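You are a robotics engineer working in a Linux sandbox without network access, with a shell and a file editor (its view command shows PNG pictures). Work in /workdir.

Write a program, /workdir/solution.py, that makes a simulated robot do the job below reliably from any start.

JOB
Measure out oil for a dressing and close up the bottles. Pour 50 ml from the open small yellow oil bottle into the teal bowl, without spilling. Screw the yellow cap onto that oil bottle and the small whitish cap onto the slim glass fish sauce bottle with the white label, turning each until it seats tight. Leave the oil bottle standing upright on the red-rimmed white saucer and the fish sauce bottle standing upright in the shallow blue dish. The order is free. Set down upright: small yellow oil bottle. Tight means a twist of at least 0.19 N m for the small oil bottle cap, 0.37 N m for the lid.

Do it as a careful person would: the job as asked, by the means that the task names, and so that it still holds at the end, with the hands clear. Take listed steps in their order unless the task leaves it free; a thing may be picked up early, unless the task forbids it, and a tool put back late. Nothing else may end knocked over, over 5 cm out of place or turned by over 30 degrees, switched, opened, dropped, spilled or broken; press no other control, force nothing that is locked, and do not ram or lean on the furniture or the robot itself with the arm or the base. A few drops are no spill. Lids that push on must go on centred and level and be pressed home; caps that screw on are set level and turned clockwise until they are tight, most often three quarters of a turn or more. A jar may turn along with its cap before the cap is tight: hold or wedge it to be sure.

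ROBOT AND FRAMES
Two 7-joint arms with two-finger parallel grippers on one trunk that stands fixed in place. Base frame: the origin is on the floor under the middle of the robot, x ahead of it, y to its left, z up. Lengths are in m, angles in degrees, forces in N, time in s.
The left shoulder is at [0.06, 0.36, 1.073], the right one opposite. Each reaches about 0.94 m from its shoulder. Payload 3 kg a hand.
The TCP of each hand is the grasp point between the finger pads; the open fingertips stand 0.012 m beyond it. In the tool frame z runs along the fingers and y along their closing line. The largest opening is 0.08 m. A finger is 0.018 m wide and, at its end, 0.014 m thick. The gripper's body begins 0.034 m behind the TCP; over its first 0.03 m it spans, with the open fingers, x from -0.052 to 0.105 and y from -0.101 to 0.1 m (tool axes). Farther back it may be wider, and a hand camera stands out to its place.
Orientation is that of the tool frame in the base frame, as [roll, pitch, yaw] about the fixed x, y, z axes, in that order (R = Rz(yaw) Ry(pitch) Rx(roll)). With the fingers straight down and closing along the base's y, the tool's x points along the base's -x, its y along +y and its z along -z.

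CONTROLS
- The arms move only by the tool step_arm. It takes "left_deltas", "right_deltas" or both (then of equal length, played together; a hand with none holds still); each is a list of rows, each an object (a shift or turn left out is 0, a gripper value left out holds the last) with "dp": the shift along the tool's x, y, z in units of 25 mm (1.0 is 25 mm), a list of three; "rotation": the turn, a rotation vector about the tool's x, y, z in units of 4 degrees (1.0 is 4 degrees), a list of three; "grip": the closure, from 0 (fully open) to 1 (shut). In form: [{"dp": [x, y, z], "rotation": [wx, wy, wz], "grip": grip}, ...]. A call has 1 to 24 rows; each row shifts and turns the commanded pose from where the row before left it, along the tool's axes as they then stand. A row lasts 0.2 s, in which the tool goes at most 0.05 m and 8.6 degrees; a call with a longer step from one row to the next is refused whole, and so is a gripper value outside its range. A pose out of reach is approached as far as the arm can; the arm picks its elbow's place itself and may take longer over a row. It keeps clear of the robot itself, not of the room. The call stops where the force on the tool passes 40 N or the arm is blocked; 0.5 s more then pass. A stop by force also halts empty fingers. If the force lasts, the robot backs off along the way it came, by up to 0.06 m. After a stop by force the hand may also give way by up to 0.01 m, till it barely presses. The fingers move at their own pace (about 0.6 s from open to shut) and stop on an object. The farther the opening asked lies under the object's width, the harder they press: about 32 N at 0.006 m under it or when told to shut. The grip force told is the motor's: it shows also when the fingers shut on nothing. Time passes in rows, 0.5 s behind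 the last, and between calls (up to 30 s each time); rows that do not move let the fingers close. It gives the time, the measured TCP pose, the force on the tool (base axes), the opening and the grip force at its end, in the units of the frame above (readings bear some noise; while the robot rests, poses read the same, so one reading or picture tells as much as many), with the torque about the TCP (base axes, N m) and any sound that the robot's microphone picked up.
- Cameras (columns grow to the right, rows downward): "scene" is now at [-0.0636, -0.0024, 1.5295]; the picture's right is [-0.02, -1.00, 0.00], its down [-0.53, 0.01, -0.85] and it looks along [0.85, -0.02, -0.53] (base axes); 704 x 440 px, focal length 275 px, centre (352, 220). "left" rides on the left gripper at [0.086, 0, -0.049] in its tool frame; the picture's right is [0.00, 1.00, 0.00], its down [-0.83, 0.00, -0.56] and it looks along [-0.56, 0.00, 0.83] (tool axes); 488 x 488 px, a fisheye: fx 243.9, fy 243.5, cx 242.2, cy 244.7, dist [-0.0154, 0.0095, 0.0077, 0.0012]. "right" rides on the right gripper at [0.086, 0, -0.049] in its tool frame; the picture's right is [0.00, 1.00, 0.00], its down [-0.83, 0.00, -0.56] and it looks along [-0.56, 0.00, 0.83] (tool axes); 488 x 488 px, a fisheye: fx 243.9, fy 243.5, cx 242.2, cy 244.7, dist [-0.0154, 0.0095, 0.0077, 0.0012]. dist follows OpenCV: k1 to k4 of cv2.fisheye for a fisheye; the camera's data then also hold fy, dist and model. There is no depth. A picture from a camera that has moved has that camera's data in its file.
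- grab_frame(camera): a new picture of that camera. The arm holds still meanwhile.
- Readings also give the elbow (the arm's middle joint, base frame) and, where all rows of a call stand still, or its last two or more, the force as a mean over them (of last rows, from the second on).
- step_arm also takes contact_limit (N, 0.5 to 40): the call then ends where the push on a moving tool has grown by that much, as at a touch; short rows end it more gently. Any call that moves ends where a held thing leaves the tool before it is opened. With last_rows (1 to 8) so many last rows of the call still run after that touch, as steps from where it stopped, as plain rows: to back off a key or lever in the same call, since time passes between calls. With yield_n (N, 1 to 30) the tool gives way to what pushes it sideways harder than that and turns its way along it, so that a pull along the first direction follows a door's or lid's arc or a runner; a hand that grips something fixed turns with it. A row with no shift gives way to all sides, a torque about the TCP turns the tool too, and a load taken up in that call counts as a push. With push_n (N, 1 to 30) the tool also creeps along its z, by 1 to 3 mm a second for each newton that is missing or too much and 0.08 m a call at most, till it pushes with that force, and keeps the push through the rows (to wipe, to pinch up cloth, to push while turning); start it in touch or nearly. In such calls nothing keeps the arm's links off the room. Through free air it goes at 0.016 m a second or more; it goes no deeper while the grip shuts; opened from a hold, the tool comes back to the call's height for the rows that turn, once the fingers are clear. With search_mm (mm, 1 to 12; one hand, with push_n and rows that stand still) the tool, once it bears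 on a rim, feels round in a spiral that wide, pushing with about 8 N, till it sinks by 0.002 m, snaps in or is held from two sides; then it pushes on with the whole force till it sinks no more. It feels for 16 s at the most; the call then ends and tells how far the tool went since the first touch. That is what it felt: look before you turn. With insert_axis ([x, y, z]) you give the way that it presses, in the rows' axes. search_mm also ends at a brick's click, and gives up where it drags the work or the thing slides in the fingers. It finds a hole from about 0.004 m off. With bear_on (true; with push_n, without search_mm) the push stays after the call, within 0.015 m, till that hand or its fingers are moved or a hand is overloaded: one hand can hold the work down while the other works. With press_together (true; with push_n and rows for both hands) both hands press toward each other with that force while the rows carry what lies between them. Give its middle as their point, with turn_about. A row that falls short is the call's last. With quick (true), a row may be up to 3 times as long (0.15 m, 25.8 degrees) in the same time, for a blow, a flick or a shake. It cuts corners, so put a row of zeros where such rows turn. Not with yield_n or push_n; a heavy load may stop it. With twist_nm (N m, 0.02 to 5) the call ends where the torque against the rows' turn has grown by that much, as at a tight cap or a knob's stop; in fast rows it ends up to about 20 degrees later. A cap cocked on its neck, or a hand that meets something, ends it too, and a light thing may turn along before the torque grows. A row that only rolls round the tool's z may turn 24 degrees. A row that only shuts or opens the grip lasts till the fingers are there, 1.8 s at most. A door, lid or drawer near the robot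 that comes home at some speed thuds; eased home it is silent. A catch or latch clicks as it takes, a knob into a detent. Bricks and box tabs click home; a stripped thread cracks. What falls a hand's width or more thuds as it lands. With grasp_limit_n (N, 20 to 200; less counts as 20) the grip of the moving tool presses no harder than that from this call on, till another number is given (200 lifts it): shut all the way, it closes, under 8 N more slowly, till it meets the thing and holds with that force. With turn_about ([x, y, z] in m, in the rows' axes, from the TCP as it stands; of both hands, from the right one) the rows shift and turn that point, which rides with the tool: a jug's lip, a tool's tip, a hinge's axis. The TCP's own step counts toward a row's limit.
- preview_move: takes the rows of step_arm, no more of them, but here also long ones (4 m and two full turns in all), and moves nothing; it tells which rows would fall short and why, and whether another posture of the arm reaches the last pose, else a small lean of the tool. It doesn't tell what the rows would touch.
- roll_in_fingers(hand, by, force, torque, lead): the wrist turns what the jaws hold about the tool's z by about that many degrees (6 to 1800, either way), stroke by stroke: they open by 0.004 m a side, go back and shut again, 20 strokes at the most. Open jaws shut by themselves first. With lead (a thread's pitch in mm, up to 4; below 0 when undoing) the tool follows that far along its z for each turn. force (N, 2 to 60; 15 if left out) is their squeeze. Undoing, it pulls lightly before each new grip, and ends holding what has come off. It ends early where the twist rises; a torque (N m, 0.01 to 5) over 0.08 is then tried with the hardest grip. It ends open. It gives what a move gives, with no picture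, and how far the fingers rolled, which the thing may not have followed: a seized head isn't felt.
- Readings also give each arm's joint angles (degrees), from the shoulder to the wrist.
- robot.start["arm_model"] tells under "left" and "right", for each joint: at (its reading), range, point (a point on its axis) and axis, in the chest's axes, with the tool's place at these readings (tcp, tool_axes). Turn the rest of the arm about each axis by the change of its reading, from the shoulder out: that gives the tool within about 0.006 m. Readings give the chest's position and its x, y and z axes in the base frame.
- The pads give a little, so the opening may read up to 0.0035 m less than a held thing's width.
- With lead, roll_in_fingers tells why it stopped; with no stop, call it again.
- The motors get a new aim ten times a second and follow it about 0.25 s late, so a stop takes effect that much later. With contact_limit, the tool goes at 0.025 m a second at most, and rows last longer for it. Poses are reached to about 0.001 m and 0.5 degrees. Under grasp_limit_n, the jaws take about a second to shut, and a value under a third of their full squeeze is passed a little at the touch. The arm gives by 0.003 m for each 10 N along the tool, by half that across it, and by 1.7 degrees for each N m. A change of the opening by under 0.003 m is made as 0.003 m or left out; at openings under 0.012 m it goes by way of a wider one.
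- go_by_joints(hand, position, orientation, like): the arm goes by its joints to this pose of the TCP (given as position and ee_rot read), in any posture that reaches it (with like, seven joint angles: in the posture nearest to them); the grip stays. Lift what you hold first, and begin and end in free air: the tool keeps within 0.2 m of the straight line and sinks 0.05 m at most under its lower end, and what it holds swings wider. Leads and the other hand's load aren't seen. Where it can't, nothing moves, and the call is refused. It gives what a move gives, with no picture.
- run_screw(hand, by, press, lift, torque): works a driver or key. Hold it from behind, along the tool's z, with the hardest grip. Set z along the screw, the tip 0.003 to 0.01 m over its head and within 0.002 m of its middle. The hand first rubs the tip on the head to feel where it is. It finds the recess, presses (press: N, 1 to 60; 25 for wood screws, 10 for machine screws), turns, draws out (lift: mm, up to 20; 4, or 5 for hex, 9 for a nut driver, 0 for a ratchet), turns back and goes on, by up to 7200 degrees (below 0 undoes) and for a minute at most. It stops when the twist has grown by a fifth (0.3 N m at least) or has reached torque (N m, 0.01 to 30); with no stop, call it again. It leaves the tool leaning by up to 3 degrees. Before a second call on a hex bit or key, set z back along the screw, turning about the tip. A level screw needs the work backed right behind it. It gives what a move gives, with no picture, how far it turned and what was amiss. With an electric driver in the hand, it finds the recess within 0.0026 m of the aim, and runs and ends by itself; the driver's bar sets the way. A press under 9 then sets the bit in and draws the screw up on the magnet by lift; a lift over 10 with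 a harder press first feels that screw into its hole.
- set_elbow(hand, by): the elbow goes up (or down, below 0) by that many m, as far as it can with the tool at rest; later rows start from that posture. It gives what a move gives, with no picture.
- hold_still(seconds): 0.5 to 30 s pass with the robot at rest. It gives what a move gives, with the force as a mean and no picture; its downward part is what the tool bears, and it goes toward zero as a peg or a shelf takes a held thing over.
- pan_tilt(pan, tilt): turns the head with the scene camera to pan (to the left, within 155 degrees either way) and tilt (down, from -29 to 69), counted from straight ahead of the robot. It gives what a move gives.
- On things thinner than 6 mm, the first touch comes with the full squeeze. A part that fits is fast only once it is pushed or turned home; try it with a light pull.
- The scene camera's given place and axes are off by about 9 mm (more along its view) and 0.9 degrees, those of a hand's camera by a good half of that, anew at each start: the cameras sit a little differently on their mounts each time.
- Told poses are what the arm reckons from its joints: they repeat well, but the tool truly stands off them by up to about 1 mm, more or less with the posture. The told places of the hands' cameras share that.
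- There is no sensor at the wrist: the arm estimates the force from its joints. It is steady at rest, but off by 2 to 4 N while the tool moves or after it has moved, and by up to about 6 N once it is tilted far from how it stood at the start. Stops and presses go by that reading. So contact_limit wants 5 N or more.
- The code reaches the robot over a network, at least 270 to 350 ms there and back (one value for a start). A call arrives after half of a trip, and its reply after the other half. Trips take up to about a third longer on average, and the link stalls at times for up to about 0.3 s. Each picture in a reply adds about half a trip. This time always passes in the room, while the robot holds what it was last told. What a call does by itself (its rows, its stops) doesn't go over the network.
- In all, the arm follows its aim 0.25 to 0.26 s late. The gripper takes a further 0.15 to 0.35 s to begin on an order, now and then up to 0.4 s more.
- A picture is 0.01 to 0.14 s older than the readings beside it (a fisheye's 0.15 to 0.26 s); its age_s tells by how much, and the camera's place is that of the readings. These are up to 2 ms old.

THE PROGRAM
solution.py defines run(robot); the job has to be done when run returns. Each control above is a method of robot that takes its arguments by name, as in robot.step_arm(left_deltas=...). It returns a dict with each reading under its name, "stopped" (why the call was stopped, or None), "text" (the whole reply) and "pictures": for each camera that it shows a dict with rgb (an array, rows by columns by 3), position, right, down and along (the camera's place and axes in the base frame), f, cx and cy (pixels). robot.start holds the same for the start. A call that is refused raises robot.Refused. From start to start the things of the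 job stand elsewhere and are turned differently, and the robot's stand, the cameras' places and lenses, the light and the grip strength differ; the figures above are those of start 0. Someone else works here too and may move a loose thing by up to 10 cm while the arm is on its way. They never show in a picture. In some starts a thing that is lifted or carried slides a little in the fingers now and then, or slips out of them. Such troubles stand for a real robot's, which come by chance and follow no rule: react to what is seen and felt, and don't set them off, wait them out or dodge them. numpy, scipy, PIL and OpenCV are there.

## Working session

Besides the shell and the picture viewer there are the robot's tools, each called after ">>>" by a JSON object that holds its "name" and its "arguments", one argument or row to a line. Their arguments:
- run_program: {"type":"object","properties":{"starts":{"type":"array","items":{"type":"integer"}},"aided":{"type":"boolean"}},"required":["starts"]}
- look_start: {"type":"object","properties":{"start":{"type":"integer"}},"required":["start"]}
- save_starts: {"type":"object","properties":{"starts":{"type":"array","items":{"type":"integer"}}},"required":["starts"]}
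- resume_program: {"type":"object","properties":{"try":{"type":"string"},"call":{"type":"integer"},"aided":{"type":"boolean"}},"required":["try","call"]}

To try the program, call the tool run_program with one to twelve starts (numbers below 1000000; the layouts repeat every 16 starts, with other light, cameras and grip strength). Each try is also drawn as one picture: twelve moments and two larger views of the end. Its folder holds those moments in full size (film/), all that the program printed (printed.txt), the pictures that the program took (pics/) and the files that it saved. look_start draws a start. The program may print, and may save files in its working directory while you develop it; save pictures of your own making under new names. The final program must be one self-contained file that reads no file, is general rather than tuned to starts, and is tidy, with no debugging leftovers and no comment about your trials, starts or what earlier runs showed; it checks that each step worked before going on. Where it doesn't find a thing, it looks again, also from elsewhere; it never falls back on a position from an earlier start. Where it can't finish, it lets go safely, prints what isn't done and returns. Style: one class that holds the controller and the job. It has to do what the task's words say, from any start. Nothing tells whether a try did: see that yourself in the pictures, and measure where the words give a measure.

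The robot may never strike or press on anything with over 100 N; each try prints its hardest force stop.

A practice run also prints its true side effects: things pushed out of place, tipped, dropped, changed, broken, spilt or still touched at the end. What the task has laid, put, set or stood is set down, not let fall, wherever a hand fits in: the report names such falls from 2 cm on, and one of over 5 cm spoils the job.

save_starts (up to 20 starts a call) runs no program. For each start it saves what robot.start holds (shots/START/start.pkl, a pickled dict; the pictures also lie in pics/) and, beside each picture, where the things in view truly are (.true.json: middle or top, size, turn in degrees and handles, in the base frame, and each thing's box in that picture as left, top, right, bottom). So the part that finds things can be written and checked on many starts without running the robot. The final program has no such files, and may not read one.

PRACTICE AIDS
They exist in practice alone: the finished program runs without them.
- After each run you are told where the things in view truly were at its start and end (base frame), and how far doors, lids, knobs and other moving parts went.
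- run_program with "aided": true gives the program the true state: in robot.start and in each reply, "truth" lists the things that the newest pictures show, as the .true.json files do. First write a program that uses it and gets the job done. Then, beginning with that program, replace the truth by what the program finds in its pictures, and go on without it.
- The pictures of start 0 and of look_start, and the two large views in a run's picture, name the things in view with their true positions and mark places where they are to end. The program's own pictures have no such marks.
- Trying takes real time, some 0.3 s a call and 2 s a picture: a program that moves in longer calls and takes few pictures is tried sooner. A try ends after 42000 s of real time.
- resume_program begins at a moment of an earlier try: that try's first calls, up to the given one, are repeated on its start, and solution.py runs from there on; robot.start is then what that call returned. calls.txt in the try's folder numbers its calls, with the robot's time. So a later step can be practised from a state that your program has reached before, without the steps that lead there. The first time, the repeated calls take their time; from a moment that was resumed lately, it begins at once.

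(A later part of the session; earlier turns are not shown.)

```bash
cd /workdir; cat src/e_arm.py src/f_job.py
```

```text
# ---------------------------------------------------------------- the arms

# The hand as balls in the tool frame (x, y, z, radius): fingers, body, camera, wrist.
HAND_BALLS = np.array(
    [[0, y, z, 0.011] for y in (-0.048, 0.048) for z in (-0.004, -0.024)]
    + [[0, y, z, 0.03] for y in (-0.074, -0.037, 0, 0.037, 0.074) for z in (-0.062, -0.085)]
    + [[-0.025, 0, -0.061, 0.027], [0.09, 0, -0.064, 0.024], [0.055, 0, -0.085, 0.02]]
    + [[0, 0, z, 0.048] for z in (-0.125, -0.165, -0.207, -0.25)])
WRIST_BALLS = len(HAND_BALLS) - 4
TRUNK_BALLS = np.array([[0, 0, z, 0.16] for z in (0.9, 1.05, 1.2, 1.35, 1.5)])
WOUND_BACK = {"left": 80, "right": 170}          # heading, from the arm's own, that leaves 250 degrees clockwise
NO_PLAN = dict(rating=-1.0, cost=9.0)
DOWN_POSTURE = np.array([0, 20, 0, 90, 0, 70, -45], float)
SIDE_POSTURES = np.array([[0, 30, 0, 100, 115, 60, 35], [0, 30, 0, 100, -115, 60, -35]], float)


def arm_model(start, hand):
    """An arm's joints and tool in the base frame, at the joint angles given with them."""
    model = {key: np.array(value, float) for key, value in start["arm_model"][hand].items()
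             if key in ("at", "range", "point", "axis", "tcp", "tool_axes")}
    chest, axes = np.array(start["chest position"]), np.array(start["chest axes"])
    tool = Rotation.from_matrix((model["tool_axes"] @ axes).T).as_matrix()
    return dict(model, point=chest + model["point"] @ axes, axis=unit(model["axis"] @ axes),
                tcp=chest + model["tcp"] @ axes, tool_axes=tool)


def forward(model, angles):
    """TCP, tool axes and the joints' points and axes for rows of joint angles."""
    lean, shift = np.tile(np.eye(3), (len(angles), 1, 1)), np.zeros((len(angles), 3))
    points, axes = [], []
    for point, axis, change in zip(model["point"], model["axis"], (angles - model["at"]).T):
        points.append(lean @ point + shift)
        axes.append(lean @ axis)
        lean = lean @ turn(change[:, None] * axis)
        shift = points[-1] - lean @ point
    return lean @ model["tcp"] + shift, lean @ model["tool_axes"], np.stack(points, 1), np.stack(axes, 1)


def inverse(model, angles, positions, tools, steps, swivel=1.0):
    """Joint angles near the given ones for tool poses, and the degrees left to the joints' limits (-1: not reached)."""
    low, high = model["range"].T
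    low = np.maximum(low, [-999, -999, -999, 28, -999, -10, -999])       # no straight elbow, no folded wrist
    freedom = np.array([1, 1, swivel, 1, 1, 1, 1])
    for step in range(steps + 1):
        tcp, tool, points, axes = forward(model, angles)
        twist = Rotation.from_matrix(tools @ tool.transpose(0, 2, 1)).as_rotvec()
        error = np.hstack([positions - tcp, 0.3 * twist])
        reached = np.linalg.norm(error, axis=1) < 0.001
        if step == steps or reached.all():
            break
        slopes = np.concatenate([np.cross(axes, tcp[:, None] - points), 0.3 * axes], 2) * freedom[:, None]
        change = (slopes @ np.linalg.solve(slopes.transpose(0, 2, 1) @ slopes + 2e-4 * np.eye(6), error[..., None]))[..., 0]
        change *= 0.4 / np.maximum(abs(change).max(1, keepdims=True), 0.4)
        angles = np.clip(angles + np.degrees(change) * freedom, low, high)
    return angles, np.where(reached, np.minimum(angles - low, high - angles).min(1), -1.0)


def carried(balls, tcp, tool):
    """Balls of the tool frame in the base frame, for rows of tool poses."""
    centres = tcp[:, None] + balls[:, :3] @ tool.transpose(0, 2, 1)
    return np.concatenate([centres, np.broadcast_to(balls[:, 3:], centres.shape[:2] + (1,))], 2)


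def arm_balls(model, angles):
    """Hand, forearm and upper arm as balls, for rows of joint angles."""
    tcp, tool, points, _ = forward(model, angles)
    shoulder, elbow, wrist = points[:, 1:2], points[:, 3:4], points[:, 4:5]
    centres = np.concatenate([wrist + np.linspace(0, 1, 6)[:, None] * (elbow - wrist), (shoulder + elbow) / 2], 1)
    radii = np.broadcast_to(np.array([0.075, 0.085, 0.08, 0.08, 0.09, 0.09, 0.09])[:, None], centres.shape[:2] + (1,))
    return np.concatenate([carried(HAND_BALLS, tcp, tool), np.concatenate([centres, radii], 2)], 1)


def standing_balls(name, foot):
    """A standing bottle as balls."""
    heights = np.linspace(0.65 * RADIUS[name], HEIGHT[name] - 0.01, 10)
    return np.column_stack([foot + heights[:, None] * UP, np.interp(heights, *SHAPES[name])])


def bottle_balls(name):
    """A carried bottle as balls in the tool frame."""
    return standing_balls(name, -CARRY_AT[name] * UP)[:, [2, 1, 0, 3]]


def room_to_things(balls, places):
    """Least distance from each row of balls to things that stand at these places."""
    room = np.ones(len(balls))
    for name, foot in places.items():
        beside = np.linalg.norm(balls[..., :2] - foot[:2], axis=-1)
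        for top, radius in zip(*SHAPES[name]):
            apart = np.hypot(np.maximum(beside - radius, 0), np.maximum(balls[..., 2] - foot[2] - top, 0))
            room = np.minimum(room, (apart - balls[..., 3]).min(1))
    return room


def room_to_balls(balls, others):
    """Least distance from each row of balls to other balls."""
    apart = cdist(balls[..., :3].reshape(-1, 3), others[:, :3]) - others[:, 3]
    return (apart.min(1).reshape(balls.shape[:2]) - balls[..., 3]).min(1)


def worth(plan):
    """A plan's rating, less what speaks against it; the first bit of room counts most."""
    return 2 * np.sqrt(plan["rating"]) - plan["cost"] if plan["rating"] > 0 else -9.0


def best_of(plans):
    return max(plans, key=worth, default=NO_PLAN)


def rated(plans, *ratings):
    """The plans with their ratings lowered to the least of further ones."""
    return [dict(plan, rating=min(plan["rating"], *more)) for plan, *more in zip(plans, *ratings)]
# ---------------------------------------------------------------- the job

class Job:
    """Measures out the oil, caps both bottles and stands them on their dishes.

    Every step starts and ends with both hands empty and at rest. A step that meets trouble raises
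    RuntimeError, lets go on its way out, and is planned anew after a fresh look round.
    """

    def __init__(self, robot):
        self.robot = robot
        self.state = dict(robot.start)
        self.arms = {hand: arm_model(robot.start, hand) for hand in HANDS}
        pictures = robot.start["pictures"]
        self.casts = {camera: colour_cast(raw) for camera, raw in pictures.items()}
        self.offsets = {hand: camera_offset(pictures[hand], self.opening(hand))[0] for hand in HANDS}
        self.scene_turn = np.zeros(3)            # how far the scene camera's axes are off
        self.inward, self.edge = None, None      # the worktop's front edge
        self.rests = {}                          # each arm's joint angles at rest
        self.ways_out = {}                       # for each hand at work, the poses that lead it clear
        self.holding = dict.fromkeys(HANDS)
        self.places = {}                         # the foot of each thing on the worktop
        self.missing = set(SHAPES)               # things that have to be looked for everywhere
        self.moves = Counter()                   # how often each thing seemed to have been moved
        self.caps_on = set()                     # bottles that wear their cap, tight or not
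        self.poured = 0.0
        self.last_dip = None                     # volume before, and amount meant by, a dip not yet measured
        self.flow_gain = 1.0                     # measured outflow over reckoned outflow
        self.to_do = [("pour", "oil"), ("cap", "oil"), ("stand", "oil"), ("cap", "sauce"), ("stand", "sauce")]

    # ------------------------------------------------------------ planning
    # A rating tells how much room a motion leaves, to things and to the joints' limits:
    # 1 and more is ample, 0 and less is none.

    def depth(self, place):
        """How far a place lies behind the worktop's front edge."""
        return place @ self.inward - self.edge

    def but(self, *names):
        return {name: place for name, place in self.places.items() if name not in names}

    def resting_balls(self, hand):
        return arm_balls(self.arms[hand], self.rests[hand][None])[0]

    def rest_pose(self, hand):
        tcp, tool, _, _ = forward(self.arms[hand], self.rests[hand][None])
        return tcp[0], tool[0]

    def choose_rests(self):
        """Rest postures: high before the worktop, well apart, the cameras facing the things."""
        middle = np.mean(list(self.places.values()), 0)
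        for hand, side in zip(HANDS, (1, -1)):
            arm = self.arms[hand]
            position = at_height(arm["point"][1] + 0.4 * towards(heading_of(self.inward) + 8 * side), HOVER + 0.03)
            tool = down_axes(heading_of(middle - position), 18)
            self.rests[hand] = inverse(arm, DOWN_POSTURE[None], position[None], tool[None], 40, 0.0)[0][0]

    def room(self, balls, places):
        """Least distance from each row of balls to the things and to what stands behind, beside and over them."""
        saucer = self.places["saucer"]
        where = np.stack([self.depth(balls[..., :3]), (balls[..., :3] - saucer) @ np.cross(UP, self.inward),
                          balls[..., 2] - COUNTER], -1)
        blocks = [([FREE_DEPTH, -9, 0], [9, -0.125, 0.29]),
                  ([max(FREE_DEPTH, self.depth(saucer) + 0.1), -0.125, 0], [9, 9, 0.29]),
                  ([0.04, 0.22, 0], [9, 9, 0.33]),
                  ([0.28, -9, 0.53], [9, 9, 9])]
        apart = [np.linalg.norm(where - np.clip(where, low, high), axis=-1) for low, high in blocks]
        return np.minimum((np.min(apart, 0) - balls[..., 3]).min(1), room_to_things(balls, places))

    def rate_postures(self, hand, angles, places, others=None):
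        balls = arm_balls(self.arms[hand], angles)
        others = np.vstack([TRUNK_BALLS, self.resting_balls(OTHER[hand]) if others is None else others])
        body = balls[:, 4:]
        above = np.hypot(np.minimum(self.depth(body[..., :3]) + 0.02, 0), np.maximum(body[..., 2] - COUNTER, 0))
        return np.min([self.room(balls, places) / 0.03, room_to_balls(balls, others) / 0.04,
                       ((above - body[..., 3]).min(1) - 0.004) / 0.006], 0)

    def rate(self, hand, angles, paths, places, others=None, load=None, onto=None, fresh=False):
        """Ratings of paths that are followed from the given joint angles, and the angles at their ends.

        A load is a carried bottle, which may come near the thing named by onto. With fresh, the
        angles only suggest the kind of posture for the first pose.
        """
        ratings = np.full(len(paths), 1.6)
        angles = np.array(np.broadcast_to(angles, (len(paths), 7)))
        for k in range(len(paths[0]) if paths else 0):
            live = np.flatnonzero(ratings > 0)
            if not len(live):
                break
            tcp, tool = (np.array([paths[i][k][part] for i in live]) for part in (0, 1))
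            steps, swivel = (25, 0.0) if fresh and k == 0 else (8, 1.0)
            angles[live], margin = inverse(self.arms[hand], angles[live], tcp, tool, steps, swivel)
            found = [ratings[live], (margin - 4) / 16, self.rate_postures(hand, angles[live], places, others)]
            if load:
                around = {name: place for name, place in places.items() if name != onto}
                found.append(self.room(carried(bottle_balls(load), tcp, tool), around) / 0.015)
            ratings[live] = np.min(found, 0)
        return ratings, angles

    def rate_swing(self, hand, angles, places, others=None):
        """Ratings of the ways by joints between these angles and the rest posture."""
        postures = [angles + share * (self.rests[hand] - angles) for share in (0.15, 0.3, 0.5, 0.7, 0.85)]
        return np.min([self.rate_postures(hand, posture, places, others) for posture in postures], 0) - 0.5

    def side_way(self, foot, heading, height):
        """The way out of a side grip: back, up, and forward of the worktop."""
        position, tool = side_pose(foot, heading, height, STAND_OFF)
        above = at_height(position, HOVER)
        front = above - self.inward * max(self.depth(above) - 0.05, 0)
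        way = [position, at_height(position, COUNTER + LOOK_AT), at_height(0.8 * above + 0.2 * front, HOVER - 0.16),
               at_height((above + front) / 2, HOVER - 0.07), front]
        return [(position, tool) for position in way]

    def rate_side_ways(self, hand, angles, foot, headings, height, places, others=None, fresh=False):
        """Ratings of the ways from side grips to rest, and the joint angles at the grips and high up."""
        grips = [side_pose(foot, heading, height) for heading in headings]
        at_grip, low = self.rate(hand, angles, [[grip] for grip in grips], places, others, fresh=fresh)
        ways = [self.side_way(foot, heading, height) for heading in headings]
        on_way, high = self.rate(hand, low, ways, places)
        return np.min([at_grip, on_way, self.rate_swing(hand, high, places)], 0), low, high

    def side_grips(self, hand, foot, height, places, others=None):
        """The ways to grip a bottle from the side, best first."""
        headings = np.repeat(heading_of(self.inward) + np.arange(-100, 101, 10), len(SIDE_POSTURES))
        seeds = np.tile(SIDE_POSTURES, (len(headings) // len(SIDE_POSTURES), 1))
        ratings, low, high = self.rate_side_ways(hand, seeds, foot, headings, height, places, others, fresh=True)
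        return [dict(rating=ratings[i], hand=hand, heading=headings[i], height=height, angles=low[i], high=high[i])
                for i in np.argsort(-ratings) if ratings[i] > 0]

    def routes(self, start, end, lift):
        """Ways for a hand with a bottle from one pose to over another, each with what speaks against it."""
        for rise, bend, cost in ((lift, 0, 0), (lift, 0.07, 0.15), (0.095, 0, 0.3), (0.095, 0.1, 0.4), (0.21, 0, 0.7)):
            z = max(start[0][2] + rise, end[0][2])
            middle = between(start, end, 2)[0]
            middle = middle[0] - bend * self.inward, middle[1]
            yield [(at_height(position, z), tool) for position, tool in (start, middle, end)], cost

    def plan_carry(self, name, source, target, onto=None, places=None):
        """The best way to carry a bottle from one place to another with one hand."""
        places = places or self.but(name)
        height, best = CARRY_AT[name], NO_PLAN
        for hand in HANDS:
            ends = self.side_grips(hand, target, height, places)[:8]
            grips = self.side_grips(hand, source, height, places)[:8] if ends else []
            options = [dict(grip, route=route, end=end["heading"], cost=cost + abs(end["heading"] - grip["heading"]) / 400)
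                       for grip in grips for end in ends if grip["angles"][4] * end["angles"][4] > 0
                       for route, cost in self.routes(side_pose(source, grip["heading"], height),
                                                      side_pose(target, end["heading"], height), LIFT[name])]
            if options:
                ratings, angles = self.rate(hand, [o["angles"] for o in options],
                                            [spaced(o["route"], 4) for o in options], places, load=name, onto=onto)
                leaving, _, highs = self.rate_side_ways(hand, angles, target, [o["end"] for o in options], height, places)
                options = [dict(option, end_high=high) for option, high in zip(options, highs)]
                best = best_of([best] + rated(options, ratings, leaving))
        return dict(best, target=target)

    def plan_pour(self, source):
        """The best way to take the oil bottle from a place and tilt it over the bowl."""
        places, bowl, options = self.but("oil"), self.places["bowl"], []
        for hand in HANDS:
            grips = self.side_grips(hand, source, CARRY_AT["oil"], places)[:8]
            tilts = [dict(facing=facing, direction=facing + skew, angles=seed, rating=9, cost=abs(abs(skew) - 35) / 100)
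                     for facing in heading_of(self.inward) + np.arange(-90, 91, 10) for skew in (-48, -35, -22, 22, 35, 48)
                     for seed in SIDE_POSTURES if any(seed[4] * grip["angles"][4] > 0 for grip in grips)]

            def rate_tilting(options, angles, fresh):
                paths = [[pouring_pose(bowl, o["facing"], o["direction"], tilt) for tilt in (0, 20, 35, 50, 63, 76, 89)]
                         for o in options]
                return self.rate(hand, angles, paths, places, load="oil", onto="bowl", fresh=fresh)[0]

            if not tilts:
                continue
            tilts = sorted(rated(tilts, rate_tilting(tilts, [t["angles"] for t in tilts], True)), key=worth)[-14:]
            pairs = [dict(grip, facing=tilt["facing"], direction=tilt["direction"], route=route,
                          cost=tilt["cost"] + cost + gap(route[0][0], route[-1][0]) + abs(tilt["facing"] - grip["heading"]) / 400)
                     for grip in grips for tilt in tilts if grip["angles"][4] * tilt["angles"][4] > 0
                     for route, cost in self.routes(side_pose(source, grip["heading"], grip["height"]),
                                                    pouring_pose(bowl, tilt["facing"], tilt["direction"], 0), LIFT["oil"])]
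            ratings, angles = self.rate(hand, [p["angles"] for p in pairs], [spaced(p["route"], 3) for p in pairs],
                                        places, load="oil")
            options += rated(pairs, ratings, rate_tilting(pairs, angles, False))
        return best_of(options)

    def top_way(self, hand, position, tool):
        """The way out of a grip from above: up, and on toward the shoulder as far as the reach demands."""
        shoulder, way = self.arms[hand]["point"][1], []
        for z, stretch in ((position[2] + 0.03, 9), (max(position[2] + 0.04, COUNTER + 0.13), 0.71), (COUNTER + 0.31, 0.7)):
            reach = np.sqrt(stretch ** 2 - (z + 0.207 - shoulder[2]) ** 2) + 0.088
            way.append((at_height(shoulder + (position - shoulder) * min(1, reach / gap(position, shoulder)), z), tool))
        return way

    def own_heading(self, hand, place):
        return heading_of(place - self.arms[hand]["point"][1])

    def screwing_pose(self, hand, name, foot, roll, rise=0.0):
        """Pose of a hand whose cap is so high over a bottle's mouth, rolled clockwise from where it is wound back."""
        return (foot + (HEIGHT[name] + CAP_GRIP + rise) * UP,
                down_axes(self.own_heading(hand, foot) + WOUND_BACK[hand] - roll))

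    def cap_way(self, hand, name, source, heading, foot):
        """The way of a cap, from where a hand with this heading has gripped it to over its bottle."""
        up = self.top_way(hand, source + CAP_GRIP * UP, down_axes(heading))
        down = self.top_way(hand, *self.screwing_pose(hand, name, foot, 90, -SEATED))[::-1]
        change = self.own_heading(hand, foot) + WOUND_BACK[hand] - 90 - heading
        across = [(up[-1][0] + share * (down[0][0] - up[-1][0]), down_axes(heading + share * change)) for share in (0.33, 0.67)]
        return up + across + down

    def plan_pick(self, hand, name, foot, others=None):
        """The best way to pick up a cap, with a quarter turn that centres it, and bring it to its bottle at a place."""
        if name in self.caps_on:
            return dict(rating=9.0, cost=0.0, heading=None)
        source, places = self.places[CAP[name]], dict(self.but(CAP[name]), **{name: foot})
        headings = self.own_heading(hand, source) + np.arange(-105, 196, 15)
        paths = [[(source + CAP_GRIP * UP, down_axes(heading - roll)) for roll in (0, 30, 60, 90)] for heading in headings]
        ways_down = [self.top_way(hand, *path[0])[::-1] for path in paths]
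        on_top, angles = self.rate(hand, DOWN_POSTURE, [way[:1] for way in ways_down], places, others, fresh=True)
        paths = [way[1:] + path + self.cap_way(hand, name, source, heading - 90, foot)[:-2]
                 for way, path, heading in zip(ways_down, paths, headings)]
        options = [dict(rating=9.0, heading=heading, cost=(headings[-1] - heading) / 1500) for heading in headings]
        return best_of(rated(options, on_top, self.rate_swing(hand, angles, places, others),
                             self.rate(hand, angles, paths, places, others)[0]))

    def free_spots(self, name):
        """Places near the front of the worktop where a bottle can stand with room around it."""
        along = np.cross(UP, self.inward)
        spots = [(self.edge + depth) * self.inward + side * along + COUNTER * UP
                 for depth in np.arange(RADIUS[name] + 0.025, 0.2, 0.03)
                 for side in np.arange(self.places["dish"] @ along - 0.02, self.places["saucer"] @ along, 0.03)]
        return [spot for spot in spots
                if all(gap(spot, place) > RADIUS[name] + RADIUS[other] + 0.025 for other, place in self.but(name).items())]

    def plan_capping(self, name, spots):
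        """The best of these spots for capping a bottle, with the grips of the holding and the turning hand."""
        here, places, best, options = self.places[name], self.but(name), NO_PLAN, []
        for hand in HANDS:
            paths = [self.top_way(hand, *self.screwing_pose(hand, name, spot, 90, -SEATED))[::-1]
                     + [self.screwing_pose(hand, name, spot, roll, -SEATED) for roll in (45, 0, 60, 120, 180, 240)] for spot in spots]
            ratings, angles = self.rate(hand, DOWN_POSTURE, paths, places, TRUNK_BALLS, fresh=True)
            options += [dict(rating=rating, capper=hand, spot=spot, arm=arm_balls(self.arms[hand], a[None])[0, WRIST_BALLS:],
                             cost=0.0 if spot is here else 0.3 + gap(spot, here) / 2)
                        for rating, spot, a in zip(ratings, spots, angles)]
        for option in sorted(options, key=lambda o: o["cost"] - min(o["rating"], 1)):
            capper, holder, spot = option["capper"], OTHER[option["capper"]], option["spot"]

            def still_best(plan):
                option["rating"] = min(option["rating"], plan["rating"], 1.1)
                return option["rating"] > 0 and worth(option) > worth(best) + 0.05

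            grips = self.side_grips(holder, spot, HOLD_AT[name], places, option["arm"])[:5] if still_best(option) else []
            if not grips or not still_best(grips[0]) or not still_best(self.plan_pick(capper, name, spot, TRUNK_BALLS)):
                continue
            picks = [self.plan_pick(capper, name, spot, arm_balls(self.arms[holder], grip["angles"][None])[0]) for grip in grips]
            pick = best_of([dict(pick, grip=grip, rating=min(pick["rating"], grip["rating"])) for pick, grip in zip(picks, grips)])
            if not still_best(pick):
                continue
            carry = None if spot is here else self.plan_carry(name, here, spot)
            if carry is None or still_best(carry):
                best = dict(option, grip=pick["grip"], heading=pick["heading"], carry=carry)
        return best

    def plan_detour(self, name, plan_from):
        """A carry to a free spot from which a step, planned by plan_from(spot), has more room."""
        here, best = self.places[name], NO_PLAN
        spots = sorted(self.free_spots(name), key=lambda spot: -min(gap(spot, p) - RADIUS[n] for n, p in self.but(name).items()))
        tried = []
        for spot in spots:
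            if len(tried) < 12 and best["rating"] < 1 and all(gap(spot, other) > 0.07 for other in tried):
                tried.append(spot)
                onward = plan_from(spot)["rating"]
                if onward > max(best["rating"], 0):
                    carry = self.plan_carry(name, here, spot)
                    best = best_of([best, dict(carry, rating=min(carry["rating"], onward))])
        return best
```

```bash
cd /workdir; cat src/g_ctl.py src/h_look.py
```

```text
    # ------------------------------------------------------------ controller

    def call(self, control, **arguments):
        try:
            reply = getattr(self.robot, control)(**arguments)
        except self.robot.Refused as refusal:
            raise RuntimeError(f"{control} was refused: {refusal}") from None
        self.state.update(reply)
        return reply

    def pose(self, hand):
        tool = Rotation.from_euler("xyz", self.state[hand + "_ee_rot"], degrees=True).as_matrix()
        return np.array(self.state[hand + "_position"]), tool

    def angles(self, hand):
        return np.array(self.state[hand + "_joint angles"])

    def opening(self, hand):
        return self.state[hand + "_gripper_width"]

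    def follow(self, hand, poses, **options):
        """Leads a hand through poses, one to a row. Returns why it was stopped, or None."""
        for first in range(0, len(poses), 24):
            path = [self.pose(hand)] + poses[first:first + 24]
            rows = [dict(dp=(a[1].T @ (b[0] - a[0]) / 0.025).tolist(), rotation=(turn_between(a[1], b[1]) / 4).tolist())
                    for a, b in zip(path, path[1:])]
            stopped = self.call("step_arm", **{hand + "_deltas": rows}, **options)["stopped"]
            if stopped:
                return stopped
        return None

    def legs(self, hand, poses, step, angle):
        """The way from where a hand is through the poses, in steps of at most that length and angle."""
        path = []
        for a, b in zip([self.pose(hand)] + poses, poses):
            size = max(np.linalg.norm(b[0] - a[0]) / step, np.linalg.norm(turn_between(a[1], b[1])) / angle)
            path += between(a, b, max(1, int(np.ceil(size))))
        return path

    def off_by(self, hand, pose):
        """How far a hand is from a pose; a degree counts as 2 mm."""
        position, tool = self.pose(hand)
        return max(np.linalg.norm(position - pose[0]), 0.002 * np.linalg.norm(turn_between(tool, pose[1])))

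    def move(self, hand, poses, step=0.035, angle=7.5):
        """Moves a hand through free air along the poses, and checks that it got there with what it holds."""
        stopped = self.follow(hand, self.legs(hand, poses, step, angle))
        if not stopped and self.off_by(hand, poses[-1]) > 0.002:
            stopped = self.follow(hand, self.legs(hand, poses[-1:], step, angle))
        self.check_hold(hand)
        if stopped or self.off_by(hand, poses[-1]) > 0.006:
            raise RuntimeError(f"the {hand} hand didn't get where it should: {stopped or 'out of reach'}")

    def move_back(self, hand, way, step):
        """Takes a hand back to the start of a way, from wherever along it the hand is."""
        fine = spaced(way, 4)
        passed = (int(np.argmin([self.off_by(hand, pose) for pose in fine])) + 3) // 4
        self.move(hand, way[:max(passed, 1)][::-1], step)

    def lower(self, hand, z, force):
        """Lowers a hand slowly to a height, or till it bears on something with that force. Returns its height."""
        for _ in range(4):
            position, tool = self.pose(hand)
            self.follow(hand, self.legs(hand, [(at_height(position, z), tool)], 0.002, 1), contact_limit=force)
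            reached = self.pose(hand)[0][2]
            if reached < z + 0.009 or reached > position[2] - 0.002:
                break
        return reached

    def roll(self, hand, angle, step, **options):
        """Rolls a hand clockwise about its fingers. Returns how far it went, and why it was stopped or None."""
        count, before = max(1, int(np.ceil(abs(angle) / step))), self.angles(hand)[6]
        rows = [dict(rotation=[0.0, 0.0, float(angle / count / 4)])] * count
        stopped = self.call("step_arm", **{hand + "_deltas": rows}, **options)["stopped"]
        return np.copysign(self.angles(hand)[6] - before, angle), stopped

    def swing(self, hand, angles):
        """Takes an arm by its joints to another posture."""
        self.ways_out[hand] = []
        tcp, tool, _, _ = forward(self.arms[hand], angles[None])
        with warnings.catch_warnings():
            warnings.simplefilter("ignore")      # level fingers lie on the Euler angles' pole
            orientation = Rotation.from_matrix(tool[0]).as_euler("xyz", degrees=True)
        stopped = self.call("go_by_joints", hand=hand, position=tcp[0].tolist(), orientation=orientation.tolist(),
                            like=angles.tolist())["stopped"]
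        if stopped:
            raise RuntimeError(f"the {hand} arm was stopped: {stopped}")

    def open(self, hand, width=0.08):
        self.call("step_arm", **{hand + "_deltas": [dict(grip=1 - width / 0.08)]})
        self.holding[hand] = None

    def grip(self, hand, name, height=0.0):
        """Shuts a hand on a thing at a height, and checks that it is about as wide there as it should be."""
        width = 2 * np.interp(height, *SHAPES[name])
        self.call("step_arm", **{hand + "_deltas": [dict(grip=1.0), {}, {}]}, grasp_limit_n=30 if name == "oil" else 200)
        if not 0.72 * width < self.opening(hand) < width + 0.005:
            raise RuntimeError(f"the {hand} hand missed the {TITLE[name]}")
        self.holding[hand] = name

    def check_hold(self, hand):
        """Checks that a hand still has what it took; if not, the thing has to be looked for below."""
        name = self.holding[hand]
        if name and self.opening(hand) < 0.015:
            position, tool = self.pose(hand)
            below = at_height(position, COUNTER)
            self.open(hand)
            self.places[name] = below
            self.missing.add(name)
            self.ways_out[hand] = (self.side_way(below, heading_of(tool[:, 2]), position[2] - COUNTER) if name in CAP
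                                   else self.top_way(hand, position, tool))
            raise RuntimeError(f"the {TITLE[name]} slipped out of the {hand} hand")

    def withdraw(self):
        """Lets go and takes the hands to rest, one that works from above first."""
        for hand in sorted(self.ways_out, key=lambda hand: self.pose(hand)[1][2, 2]):
            position, tool = self.pose(hand)
            width = 0.08 if tool[2, 2] > -0.7 else 2 * RADIUS[self.holding[hand] or "oil cap"] + 0.01
            if self.holding[hand] or self.opening(hand) < width - 0.01:
                self.open(hand, width)
            way = [pose for pose in self.ways_out[hand] if pose[0][2] > position[2] - 0.02]
            if way:
                self.move(hand, [(at_height(place, max(place[2], position[2])), axes) for place, axes in way])
            self.swing(hand, self.rests[hand])
            if self.opening(hand) < 0.075:
                self.open(hand)
            del self.ways_out[hand]
    # ------------------------------------------------------------ looking

    def view(self, camera):
        """A new picture, in which what the arms and their bottles cover counts as not shown."""
        raw = self.call("grab_frame", camera=camera)["pictures"][camera]
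        pic = with_layers(placed(raw, self.offsets.get(camera)), self.casts[camera])
        if camera == "scene":
            pic["axes"] = turn(self.scene_turn) @ pic["axes"]
        for hand in HANDS:
            balls = arm_balls(self.arms[hand], self.angles(hand)[None])[0]
            if hand == camera:
                balls = np.delete(balls, range(4, len(HAND_BALLS)), 0)
            elif self.holding[hand] in CAP:
                position, tool = self.pose(hand)
                balls = np.vstack([balls, carried(bottle_balls(self.holding[hand]), position[None], tool[None])[0]])
            pic = without(pic, balls + [0, 0, 0, 0.004])
        return pic

    def views(self):
        return [self.view(camera) for camera in ("scene", *HANDS) if not self.holding.get(camera)]

    def match(self, name, pics, feet):
        """How well a thing at each of these places matches the pictures; near views count most."""
        bottles = [standing_balls(other, place) + [0, 0, 0, 0.004] for other, place in self.but(name).items() if other in CAP]
        total, weights, seen = 0.0, 0.0, False
        for pic in pics:
            score, in_view = likeness(without(pic, np.reshape(bottles, (-1, 4))), name, feet)
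            nearness = 1 / (0.05 + np.sum((feet - pic["position"]) ** 2, 1))
            total, weights = total + nearness * in_view * score, weights + nearness * np.maximum(in_view, 0.05)
            seen = seen | (in_view > 0.8)
        for other, place in self.but(name, STAND.get(name), *self.missing, *self.holding.values()).items():
            total *= np.linalg.norm((feet - place)[:, :2], axis=1) > RADIUS[name] + RADIUS[other] - 0.02
        return total / weights, seen

    def refine(self, name, pics):
        """Betters a large thing's place by its outlines in the hand cameras' pictures."""
        if name in ("oil", "bowl", "saucer", "dish"):
            place = self.places[name]
            fits = [(*fit_place(pic, name, place), np.linalg.norm(place - pic["position"])) for pic in pics if "dist" in pic]
            fits = [(foot, distance ** -2) for foot, share, distance in fits if share > 0.6 and gap(foot, place) < 0.025]
            self.places[name] = np.average([place] + [foot for foot, _ in fits], 0, [2.0] + [weight for _, weight in fits])

    def search(self, pics):
        """Looks for the missing things all over the worktop, the plainest first."""
        for name in ("bowl", "oil", "dish", "saucer", "sauce", "oil cap", "sauce cap"):
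            if name not in self.missing:
                continue
            if self.inward is None:
                feet = grid_around(np.array([0.7, 0.1, COUNTER]), 0.9, 0.01)
                feet = feet[(feet[:, 0] > 0.3) & (feet[:, 0] < 1.15)]
            else:
                feet = grid_around(at_height(np.mean(list(self.places.values()), 0), COUNTER), 0.75, 0.005)
                feet = feet[(self.depth(feet) > 0.012) & (self.depth(feet) < 0.47)]
                if name != "saucer" and "saucer" in self.places:
                    feet = feet[self.room(np.c_[feet, np.zeros(len(feet))][:, None], {}) > 0]
            score, _ = self.match(name, pics, feet)
            if score.max() > 0.42:
                self.places[name] = feet[score.argmax()]
                self.missing.discard(name)
                self.refine(name, pics)
            if name == "dish" and self.inward is None:
                return

    def track(self, pics):
        """Looks for each thing around its last place. Returns those that were moved, and those not seen at all."""
        moved, gone = [], []
        settled = [thing for name in CAP if ("stand", name) not in self.to_do for thing in (name, STAND[name])]
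        for name, place in self.but(*self.missing, *self.holding.values(), *settled).items():
            feet = grid_around(place, 0.125, 0.004)
            feet = feet[self.depth(feet) > min(0.01, self.depth(place) - 0.01)]
            score, in_view = self.match(name, pics, feet)
            near = np.linalg.norm(feet - place, axis=1) < 0.013
            stayed = score[near].max() if in_view[near].all() else max(score[near].max(), 0.5)
            if score.max() > max(0.45, stayed + 0.2 + 0.1 * self.moves[name]):
                self.places[name] = feet[score.argmax()]
                self.moves[name] += 1
                self.refine(name, pics)
                moved.append(name)
            elif stayed < 0.15 - 0.1 * self.moves[name]:
                self.moves[name] += 1
                gone.append(name)
        return moved, gone

    def watch(self):
        """Checks, in the midst of a step, that the things still stand where the plan took them to be."""
        moved, gone = self.track(self.views())
        if moved or gone:
            raise RuntimeError(f"the {TITLE[(moved + gone)[0]]} is no longer where it was")

    def locate(self, hand, name):
        """Finds a thing's exact place from near by. Returns the picture."""
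        pic, place = self.view(hand), self.places[name]
        feet = grid_around(place, 0.03, 0.002)
        likeliest = feet[np.argmax(likeness(pic, name, feet)[0] - np.linalg.norm(feet - place, axis=1))]
        foot, share = max((fit_place(pic, name, start) for start in (place, likeliest)), key=lambda fit: fit[1])
        if share < 0.5:
            self.missing.add(name)
            raise RuntimeError(f"the {TITLE[name]} can't be made out where it should be")
        self.places[name] = foot
        if gap(foot, place) > 0.022:
            raise RuntimeError(f"the {TITLE[name]} is no longer where it was")
        return pic

    def peek(self):
        """Pictures from above the worktop's edge, at places all along it."""
        pics, along = [], np.cross(UP, self.inward)
        middle = np.mean(list(self.places.values()), 0) @ along
        for hand, sides in zip(HANDS, ((0.35, 0.1), (-0.35, -0.1))):
            for side in sides:
                spot = at_height((self.edge + 0.03) * self.inward + (middle + side) * along, HOVER)
                shoulder = at_height(self.arms[hand]["point"][1], HOVER)
                position = shoulder + (spot - shoulder) * min(1, 0.6 / gap(spot, shoulder))
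                tool = down_axes(heading_of(spot + 0.15 * self.inward - position))
                angles, margin = inverse(self.arms[hand], self.rests[hand][None], position[None], tool[None], 25, 0.0)
                if margin[0] > 4 and room_to_balls(arm_balls(self.arms[hand], angles), self.resting_balls(OTHER[hand]))[0] > 0.04:
                    self.swing(hand, angles[0])
                    pics.append(self.view(hand))
            self.withdraw()
        return pics

    def get_bearings(self):
        """Finds the worktop's edge by the plainest things on it, and takes the arms to rest. Returns the pictures."""
        pics = [self.view(hand) for hand in HANDS]
        self.search(pics)
        if len(self.places) < 3:
            self.search(pics + [self.view("scene")])
        if not self.places:
            raise RuntimeError("none of the things is in sight")
        self.inward, self.edge = find_edge(pics, np.array(list(self.places.values())))
        self.choose_rests()
        for hand in HANDS:
            self.ways_out[hand] = []
        self.withdraw()
        return pics

    def align_scene(self):
        """Turns the scene camera's axes till its picture agrees with the things' places."""
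        pic = self.view("scene")
        pic.update({layer: cv2.GaussianBlur(pic[layer], (0, 0), 1.5) for layer in ("teal", "blue", "oil", "rim", "pale", "body")})

        def mismatch(vector):
            turned = dict(pic, axes=turn(vector) @ pic["axes"])
            return -sum(likeness(turned, name, place[None])[0][0] for name, place in self.places.items())

        self.scene_turn = self.scene_turn + descend(mismatch, np.zeros(3), 0.8)

    def survey(self):
        """Brings all places up to date, with the arms at rest."""
        first = self.inward is None
        pics = self.get_bearings() + [self.view(hand) for hand in HANDS] if first else self.views()
        self.missing.update(self.track(pics)[1])
        if first:
            self.search(pics)
            self.align_scene()
        if self.missing:
            self.search(pics + self.peek())
        if "bowl" in self.places:
            self.refine("bowl", pics)
```

```bash
cd /workdir; cat src/i_steps.py dev/tail.py
```

```text
    # ------------------------------------------------------------ bottles

    def approach(self, name, grip):
        """Brings level fingers down before a thing, watching all the way, and finds its exact place."""
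        hand = grip["hand"]
        self.swing(hand, grip["high"])
        self.ways_out[hand] = self.side_way(self.places[name], grip["heading"], grip["height"])
        for pose in self.ways_out[hand][-2:0:-1]:
            self.watch()
            self.move(hand, [pose])
        self.watch()
        pic = self.locate(hand, name)
        self.ways_out[hand] = self.side_way(self.places[name], grip["heading"], grip["height"])
        return pic

    def take(self, name, grip):
        """Grips the bottle before a hand from the side."""
        hand, heading, height = grip["hand"], grip["heading"], grip["height"]
        self.move(hand, [side_pose(self.places[name], heading, LOOK_AT if name == "sauce" else height, 0.05)], 0.02)
        self.locate(hand, name)
        self.move(hand, [side_pose(self.places[name], heading, height, back) for back in (0.045, 0.003)], 0.015)
        self.grip(hand, name, height)

    def set_down(self, name, grip, foot, heading):
        """Lowers a bottle till it stands at a place, lets go, and sees that it is upright there."""
        hand, height = grip["hand"], grip["height"]
        position, tool = side_pose(foot, heading, height)
        self.move(hand, [(position + 0.03 * UP, tool)], 0.015)
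        reached = self.lower(hand, position[2] - 0.005, 7)
        self.places[name] = foot
        self.ways_out[hand] = self.side_way(foot, heading, reached - foot[2])
        self.open(hand)
        self.move(hand, [side_pose(foot, heading, reached - foot[2], 0.05)], 0.015)

    def put_back(self, name, grip, way):
        """Takes a bottle that is still held back along its way, and sets it down where it was taken."""
        if self.holding[grip["hand"]]:
            self.move_back(grip["hand"], way, 0.02)
            self.set_down(name, grip, self.places[name], grip["heading"])

    def lifted_route(self, plan):
        """A plan's route, starting right over where the hand has gripped."""
        position, tool = self.pose(plan["hand"])
        return [(at_height(position, plan["route"][0][0][2]), tool)] + plan["route"][1:]

    def carry(self, name, plan, onto=None):
        """Carries a bottle to a free spot or onto its dish."""
        hand, target = plan["hand"], plan["target"]
        if onto:
            self.approach(onto, dict(plan, heading=plan["end"], high=plan["end_high"]))
            self.withdraw()
            target = self.places[onto] + 0.004 * UP
        self.approach(name, plan)
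        self.take(name, plan)
        route = self.lifted_route(plan)
        try:
            for pose in route:
                self.move(hand, [pose], 0.02)
                self.watch()
        except RuntimeError:
            self.put_back(name, plan, route)
            raise
        self.set_down(name, plan, target, plan["end"])
        self.move(hand, self.ways_out[hand][:2])
        pic = self.locate(hand, name)
        if onto:
            middle, share = fit_place(without(pic, standing_balls(name, target)), onto, self.places[onto])
            if share < 0.25 or gap(middle, self.places[name]) > SHAPES[onto][1][0] - SHAPES[name][1][0] + 0.002:
                raise RuntimeError(f"the {TITLE[name]} doesn't stand in the middle of the {onto}")
            self.to_do.remove(("stand", name))

    # ------------------------------------------------------------ pouring

    def gauge(self, plan, height):
        """Reads the oil's volume in the standing bottle, and books what the last dip let out."""
        self.move(plan["hand"], [side_pose(self.places["oil"], plan["heading"], height, 0.045)], 0.02)
        level, contrast = oil_level(self.locate(plan["hand"], "oil"), self.places["oil"])
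        if contrast < 0.03:
            raise RuntimeError("the oil's level can't be read")
        volume = oil_volume(level)
        if self.last_dip:
            before, meant = self.last_dip
            self.poured += before - volume
            if meant > 8:
                self.flow_gain *= np.sqrt(np.clip((before - volume) / meant, 0.5, 1.6))
            self.last_dip = None
        return volume

    def dip(self, plan, volume, amount):
        """Takes the oil bottle, tilts it over the bowl for as long as an amount needs, and puts it back."""
        hand, tilts = plan["hand"], dip_tilts(volume, amount / self.flow_gain)
        tilted = partial(pouring_pose, self.places["bowl"], plan["facing"], plan["direction"])
        self.take("oil", plan)
        gripped = oil_bottle_in_hand(in_tool_frame(self.view(hand), self.offsets[hand]), plan["height"])
        route = self.lifted_route(plan)
        leaning = [tilted(tilt) for tilt in np.linspace(0, tilts[0], 17)]
        try:
            for stretch in (route[:1], route[1:] + leaning[:1], leaning[1:]):
                self.move(hand, stretch, 0.02)
                self.watch()
                self.check_lie(plan, gripped)
            self.last_dip = volume, amount
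            self.follow(hand, [tilted(tilt) for tilt in tilts[1:]])
        finally:
            self.put_back("oil", plan, route + leaning)

    def check_lie(self, plan, gripped):
        """Checks that the oil bottle lies in the fingers as it did when they gripped it."""
        hand = plan["hand"]
        foot, axis, share = oil_bottle_in_hand(in_tool_frame(self.view(hand), self.offsets[hand]), plan["height"])
        slide, _, lean = foot + 0.17 * axis - gripped[0] - 0.17 * gripped[1]
        if min(share, gripped[2]) > 0.4 and (abs(slide) > 0.01 or abs(lean) > 0.005):
            raise RuntimeError("the oil bottle slid in the fingers")

    def pour(self, name, plan):
        """Pours in dips of shrinking size, reading the bottle's level after each."""
        level, _ = oil_level(self.approach(name, plan), self.places[name])
        height = np.clip(level - 0.046, 0.08, LOOK_AT + 0.01)
        for _ in range(8):
            volume = self.gauge(plan, height)
            lacking = WANTED - self.poured
            if lacking < 2.5:
                self.to_do.remove(("pour", name))
                return
            self.dip(plan, volume, min(lacking, 0.62 * lacking + 3))
        raise RuntimeError("the oil doesn't run")

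    # ------------------------------------------------------------ caps

    def pick_cap(self, cap, hand, heading):
        """Grips a cap from above twice, a quarter turn apart, which centres it in the fingers."""
        way = self.top_way(hand, self.places[cap] + CAP_GRIP * UP, down_axes(heading))
        self.swing(hand, inverse(self.arms[hand], DOWN_POSTURE[None], way[-1][0][None], way[-1][1][None], 25, 0.0)[0][0])
        self.ways_out[hand] = way
        self.watch()
        self.move(hand, way[1:2])
        self.watch()
        self.locate(hand, cap)
        self.move(hand, [(self.places[cap] + (CAP_GRIP + 0.03) * UP, down_axes(heading))])
        self.locate(hand, cap)
        position = self.places[cap] + CAP_GRIP * UP
        self.open(hand, 2 * RADIUS[cap] + 0.02)
        self.move(hand, [(position, down_axes(heading))], 0.015)
        self.grip(hand, cap)
        self.open(hand, 2 * RADIUS[cap] + 0.014)
        self.move(hand, [(position, down_axes(heading - 90))])
        self.ways_out[hand] = self.top_way(hand, *self.pose(hand))
        self.grip(hand, cap)

    def seat_cap(self, name, hand):
        """Sights the bottle's mouth from two sides and lowers the cap over it, feeling for it if need be."""
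        for roll in (90, 0):
            self.move(hand, [self.screwing_pose(hand, name, self.places[name], roll, 0.022)])
            self.places[name] = self.places[name] + neck_shift(self.view(hand), name, self.places[name])
        self.move(hand, [self.screwing_pose(hand, name, self.places[name], 0, 0.008)], 0.01)
        on_rim = self.screwing_pose(hand, name, self.places[name], 0)[0][2]
        if self.lower(hand, on_rim - SEATED - 0.003, 6) > on_rim - 0.005:
            self.call("step_arm", **{hand + "_deltas": [{}] * 3}, push_n=8, search_mm=6)
            if self.pose(hand)[0][2] > on_rim - 0.005:
                raise RuntimeError(f"the {CAP[name]} didn't go over the bottle's mouth")
        self.check_hold(hand)

    def put_cap_on(self, name, plan):
        """Brings a cap onto its bottle; if that fails, back to where it lay."""
        hand, cap = plan["capper"], CAP[name]
        self.pick_cap(cap, hand, plan["heading"])
        way = self.cap_way(hand, name, self.places[cap], plan["heading"] - 90, self.places[name])
        try:
            self.move(hand, way, 0.03)
            self.seat_cap(name, hand)
        except RuntimeError:
            if self.holding[hand]:
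                position, tool = self.pose(hand)
                self.move(hand, [(position + 0.02 * UP, tool)])
                self.move_back(hand, way + [self.screwing_pose(hand, name, self.places[name], 0, 0.022)], 0.03)
                self.lower(hand, COUNTER + CAP_GRIP - 0.002, 6)
            raise
        del self.places[cap]
        self.caps_on.add(name)

    def tighten(self, name, hand):
        """Turns a cap in strokes till it twice resists a good deal more than the twist that counts as tight."""
        rolled = turned = 0.0

        def regrip(roll):
            self.ways_out[hand] = self.top_way(hand, *self.pose(hand))
            self.open(hand, 2 * RADIUS[CAP[name]] + 0.011)
            self.roll(hand, roll - rolled, 20)
            self.ways_out[hand] = self.top_way(hand, *self.pose(hand))
            self.move(hand, [self.screwing_pose(hand, name, self.places[name], roll, -SEATED)])
            self.grip(hand, CAP[name])

        resisted = False
        for _ in range(8):
            regrip(0)
            stroke = dict(angle=70, step=5) if resisted else dict(angle=230, step=9.6, push_n=8)
            rolled, stopped = self.roll(hand, **stroke, twist_nm=TIGHT[name] + 0.12)
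            self.ways_out[hand] = self.top_way(hand, *self.pose(hand))
            turned += rolled
            before, resisted = resisted, "torque" in (stopped or "")
            if before and resisted and rolled < 30:
                if turned > 140:
                    return
                regrip(200)                      # fast so soon, it is cocked: undo it and start again
                rolled = 200 + self.roll(hand, -200, 9.6)[0]
                turned, resisted = 0.0, False
        raise RuntimeError(f"the {CAP[name]} doesn't get tight")

    def cap(self, name, plan):
        """Holds a bottle with one hand and screws its cap on with the other."""
        hand = plan["capper"]
        self.approach(name, plan["grip"])
        self.take(name, plan["grip"])
        if name in self.caps_on:
            pose = self.screwing_pose(hand, name, self.places[name], 0, -SEATED)
            way = self.top_way(hand, *pose)
            self.ways_out[hand] = way
            self.open(hand, 2 * RADIUS[CAP[name]] + 0.011)
            self.move(hand, way[::-1] + [pose])
        else:
            self.put_cap_on(name, plan)
        self.tighten(name, hand)
        self.to_do.remove(("cap", name))

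    # ------------------------------------------------------------ the whole job

    def next_step(self):
        """The step with the most room among those that are due, as a function to call."""
        options, cramped = [], []
        for name in CAP:
            job = next((job for job, bottle in self.to_do if bottle == name), None)
            needed = {name, "saucer", {"pour": "bowl", "cap": CAP[name]}.get(job, STAND[name])}
            if not job or needed & self.missing or not set(CAP) <= set(self.places):
                continue
            here = self.places[name]
            if job == "cap":
                plan = self.plan_capping(name, [here] + self.free_spots(name))
                step = partial(self.carry, name, plan["carry"]) if plan.get("carry") else partial(self.cap, name, plan)
            else:
                plan_from = self.plan_pour if job == "pour" else partial(
                    self.plan_carry, name, target=self.places[STAND[name]], onto=STAND[name])
                plan = plan_from(here)
                step = partial(self.pour, name, plan) if job == "pour" else partial(self.carry, name, plan, STAND[name])
                cramped.append((name, plan_from))
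            if plan["rating"] > 0.7:
                return step
            options.append((plan["rating"], step))
        for name, plan_from in cramped:
            if max(rating for rating, _ in options) < 0.35:
                plan = self.plan_detour(name, plan_from)
                options.append((0.7 * plan["rating"], partial(self.carry, name, plan)))
        rating, step = max(options, key=lambda option: option[0], default=(0, None))
        if rating <= 0:
            raise RuntimeError(f"not found: {', '.join(sorted(self.missing))}" if self.missing else "there is no room to go on")
        return step

    def run(self):
        troubles = 0
        for _ in range(40):
            try:
                self.withdraw()
                if not self.to_do or troubles >= 12:
                    break
                self.survey()
                self.next_step()()
            except RuntimeError as trouble:
                troubles += 1
                print(f"Trouble: {trouble}.")
        print(f"About {self.poured:.0f} ml of oil are in the bowl.")
        for job, name in self.to_do:
            print("Not done:", {"pour": "pouring the oil", "cap": f"screwing the cap tight on the {TITLE[name]}",
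                                "stand": f"standing the {TITLE[name]} on the {STAND[name]}"}[job])


def run(robot):
    Job(robot).run()


import time,os,sys,traceback,pickle
np.set_printoptions(precision=4,suppress=True,linewidth=200,legacy='1.25')
NT={'small oil bottle':'oil','small oil bottle cap':'oil cap','cheese bowl':'bowl','saucer':'saucer','fish sauce bottle':'sauce','lid':'sauce cap','shallow dish':'dish'}
_fit_place,_neck_shift,_oil_level,_in_hand=fit_place,neck_shift,oil_level,oil_bottle_in_hand
SURVEY_ONLY=False
class Dev(Job):
    def __init__(s,robot):
        s.n=0; s.T={}; s.last={}; s.t0=time.time(); super().__init__(robot); s.note_truth(robot.start)
    def note_truth(s,r):
        for t in r.get('truth') or []:
            if t['name'] in NT:
                k=NT[t['name']]; old=s.T.get(k); s.T[k]=t; h=[h for h in HANDS if s.holding[h]==k]
                if h:
                    p,R=s.pose(h[0]); print('    INHAND',k,(R.T@(t['centre']-p)*1000).round(),t.get('tilt'),'%.1f'%np.degrees(np.arccos(np.clip(abs(R[2,0 if k in CAP else 2]),0,1))))
                elif old and (np.linalg.norm(np.subtract(old['centre'],t['centre']))>0.004 or abs((old.get('tilt') or 0)-(t.get('tilt') or 0))>3): print('    TRUTH MOVED',k,old['centre'],t['centre'],t.get('tilt'))
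    def err(s,k,p=None):
        p=s.places[k] if p is None else p
        return ((p-s.T[k]['centre'])[:2]*1000).round(1) if k in s.T else p[:2]
    def call(s,control,**k):
        t0=time.time()
        try: r=super().call(control,**k)
        except RuntimeError as e: print('REFUSED',e); raise
        s.n+=1
        if control=='grab_frame':
            print(s.n,'pic',k['camera']); s.note_truth(r)
            with open('views.pkl','ab') as f: pickle.dump(dict({a:b for a,b in vars(s).items() if a not in ('robot','state')},camera=k['camera'],stack=[x.name for x in traceback.extract_stack()[-8:]],state={a:b for a,b in s.state.items() if a.startswith(('left_','right_'))}),f)
            return r
        if s.state['t']>1500: raise KeyboardInterrupt
        h=k.get('hand') or ('left' if 'left_deltas' in k else 'right' if 'right_deltas' in k else None)
        extra=[l for l in r['text'].split('\n') if not l.startswith(('left_','right_','chest','head','t:','stops so far')) and 'joints allow' not in l]
        o={a:b for a,b in k.items() if a not in ('left_deltas','right_deltas','hand','position','orientation','like')}
        for hh in ([h] if h else HANDS):
            g=lambda x:s.state[hh+'_'+x]
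            print(s.n,control[:5],hh[0],'t%.1f w%.0f'%(s.state['t'],time.time()-t0),g('position'),'F',g('force'),'Tz',g('torque')[2],s.state[OTHER[hh]+'_torque'][2],'g',g('gripper_width'),g('finger_force'),'q',[round(x) for x in g('joint angles')],o or '','STOP '+r['stopped'][:150] if r['stopped'] else '','EXTRA %s'%extra if extra else '')
        return r
    def match(s,name,pics,feet):
        sc,iv=super().match(name,pics,feet); i=sc.argmax(); far=np.linalg.norm(feet-feet[i],axis=1)>0.04
        near=np.linalg.norm(feet-s.places.get(name,feet[i]),axis=1)<0.013
        s.last[name]='%s %.2f%s'%(name,sc[near].max(initial=0),'' if iv[near].all() else '?')+('' if near[i] else '<%.2f@%.0f'%(sc[i],1000*gap(feet[i],s.places[name])))+('/%.2f'%sc[far].max() if len(feet)>5000 else '')
        return sc,iv
    def track(s,pics):
        s.last={}; r=super().track(pics); print('  TRACK',*s.last.values(),r if any(r) else '',sep=' | '); return r
    def search(s,pics):
        s.last={}; super().search(pics); print('  SEARCH',*[v+' '+str(s.err(k) if k in s.places else None) for k,v in s.last.items()],sep=' | ')
    def next_step(s):
        pickle.dump({k:v for k,v in vars(s).items() if k not in ('robot','state')},open('plan%d.pkl'%s.n,'wb'))
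        t0=time.process_time(); st=super().next_step(); p=st.args[1]
        print('STEP',st.func.__name__,st.args[0],st.args[2:],'t%.0f w%.0f plan %.0fs'%(s.state['t'],time.time()-s.t0,time.process_time()-t0),{k:(round(float(v),2) if not isinstance(v,str) else v) for k,v in {**p,**p.get('grip',{})}.items() if np.isscalar(v)},*[f'{k}{s.err(k)}' for k in s.places if s.T])
        return st
    def survey(s):
        s.rounds=getattr(s,'rounds',[])+[len(s.to_do)]
        if s.rounds.count(len(s.to_do))>5: raise KeyboardInterrupt
        super().survey()
        if SURVEY_ONLY: s.peek(); raise KeyboardInterrupt
    def gauge(s,*a):
        d=s.last_dip; v=super().gauge(*a); print('GAUGE %.1f poured %.1f gain %.2f'%(v,s.poured,s.flow_gain),d); return v
    def roll(s,hand,angle,step,**k):
        r=super().roll(hand,angle,step,**k)
        if k: print('  ROLL %.0f z %.4f'%(r[0],s.pose(hand)[0][2]),(r[1] or '')[-60:])
        return r
def fit_place(pic,name,foot):
    f,sh=_fit_place(pic,name,foot)
    if sys._getframe(1).f_code.co_name!='refine' and sys._getframe(2).f_code.co_name!='refine': print('  FIT',name,J.err(name,f),'%.2f'%sh)
    return f,sh
def neck_shift(pic,name,foot):
    d=_neck_shift(pic,name,foot); print('  NECK',name,(d[:2]*1000).round(1),J.err(name,foot+d)); return d
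def oil_level(pic,foot):
    r=_oil_level(pic,foot); print('  LEVEL %.4f %.2f'%r); return r
def oil_bottle_in_hand(pic,height):
    r=_in_hand(pic,height); print('  LIE',((r[0]+0.17*r[1])*1000).round(1),r[1].round(3),'%.2f'%r[2]); return r
def run(robot):
    global J
    so=sys.stdout; sys.stdout=open('log.txt','w',buffering=1)
    try:
        J=Dev(robot); J.run()
    except KeyboardInterrupt: print('ABORT')
    except Exception: traceback.print_exc(file=sys.stdout); print('CRASH',file=so)
    print('END t%.0f w%.0f'%(J.state['t'],time.time()-J.t0)); sys.stdout=so; print('%.0f'%J.poured,*[a+b for a,b in J.to_do if not SURVEY_ONLY])
```

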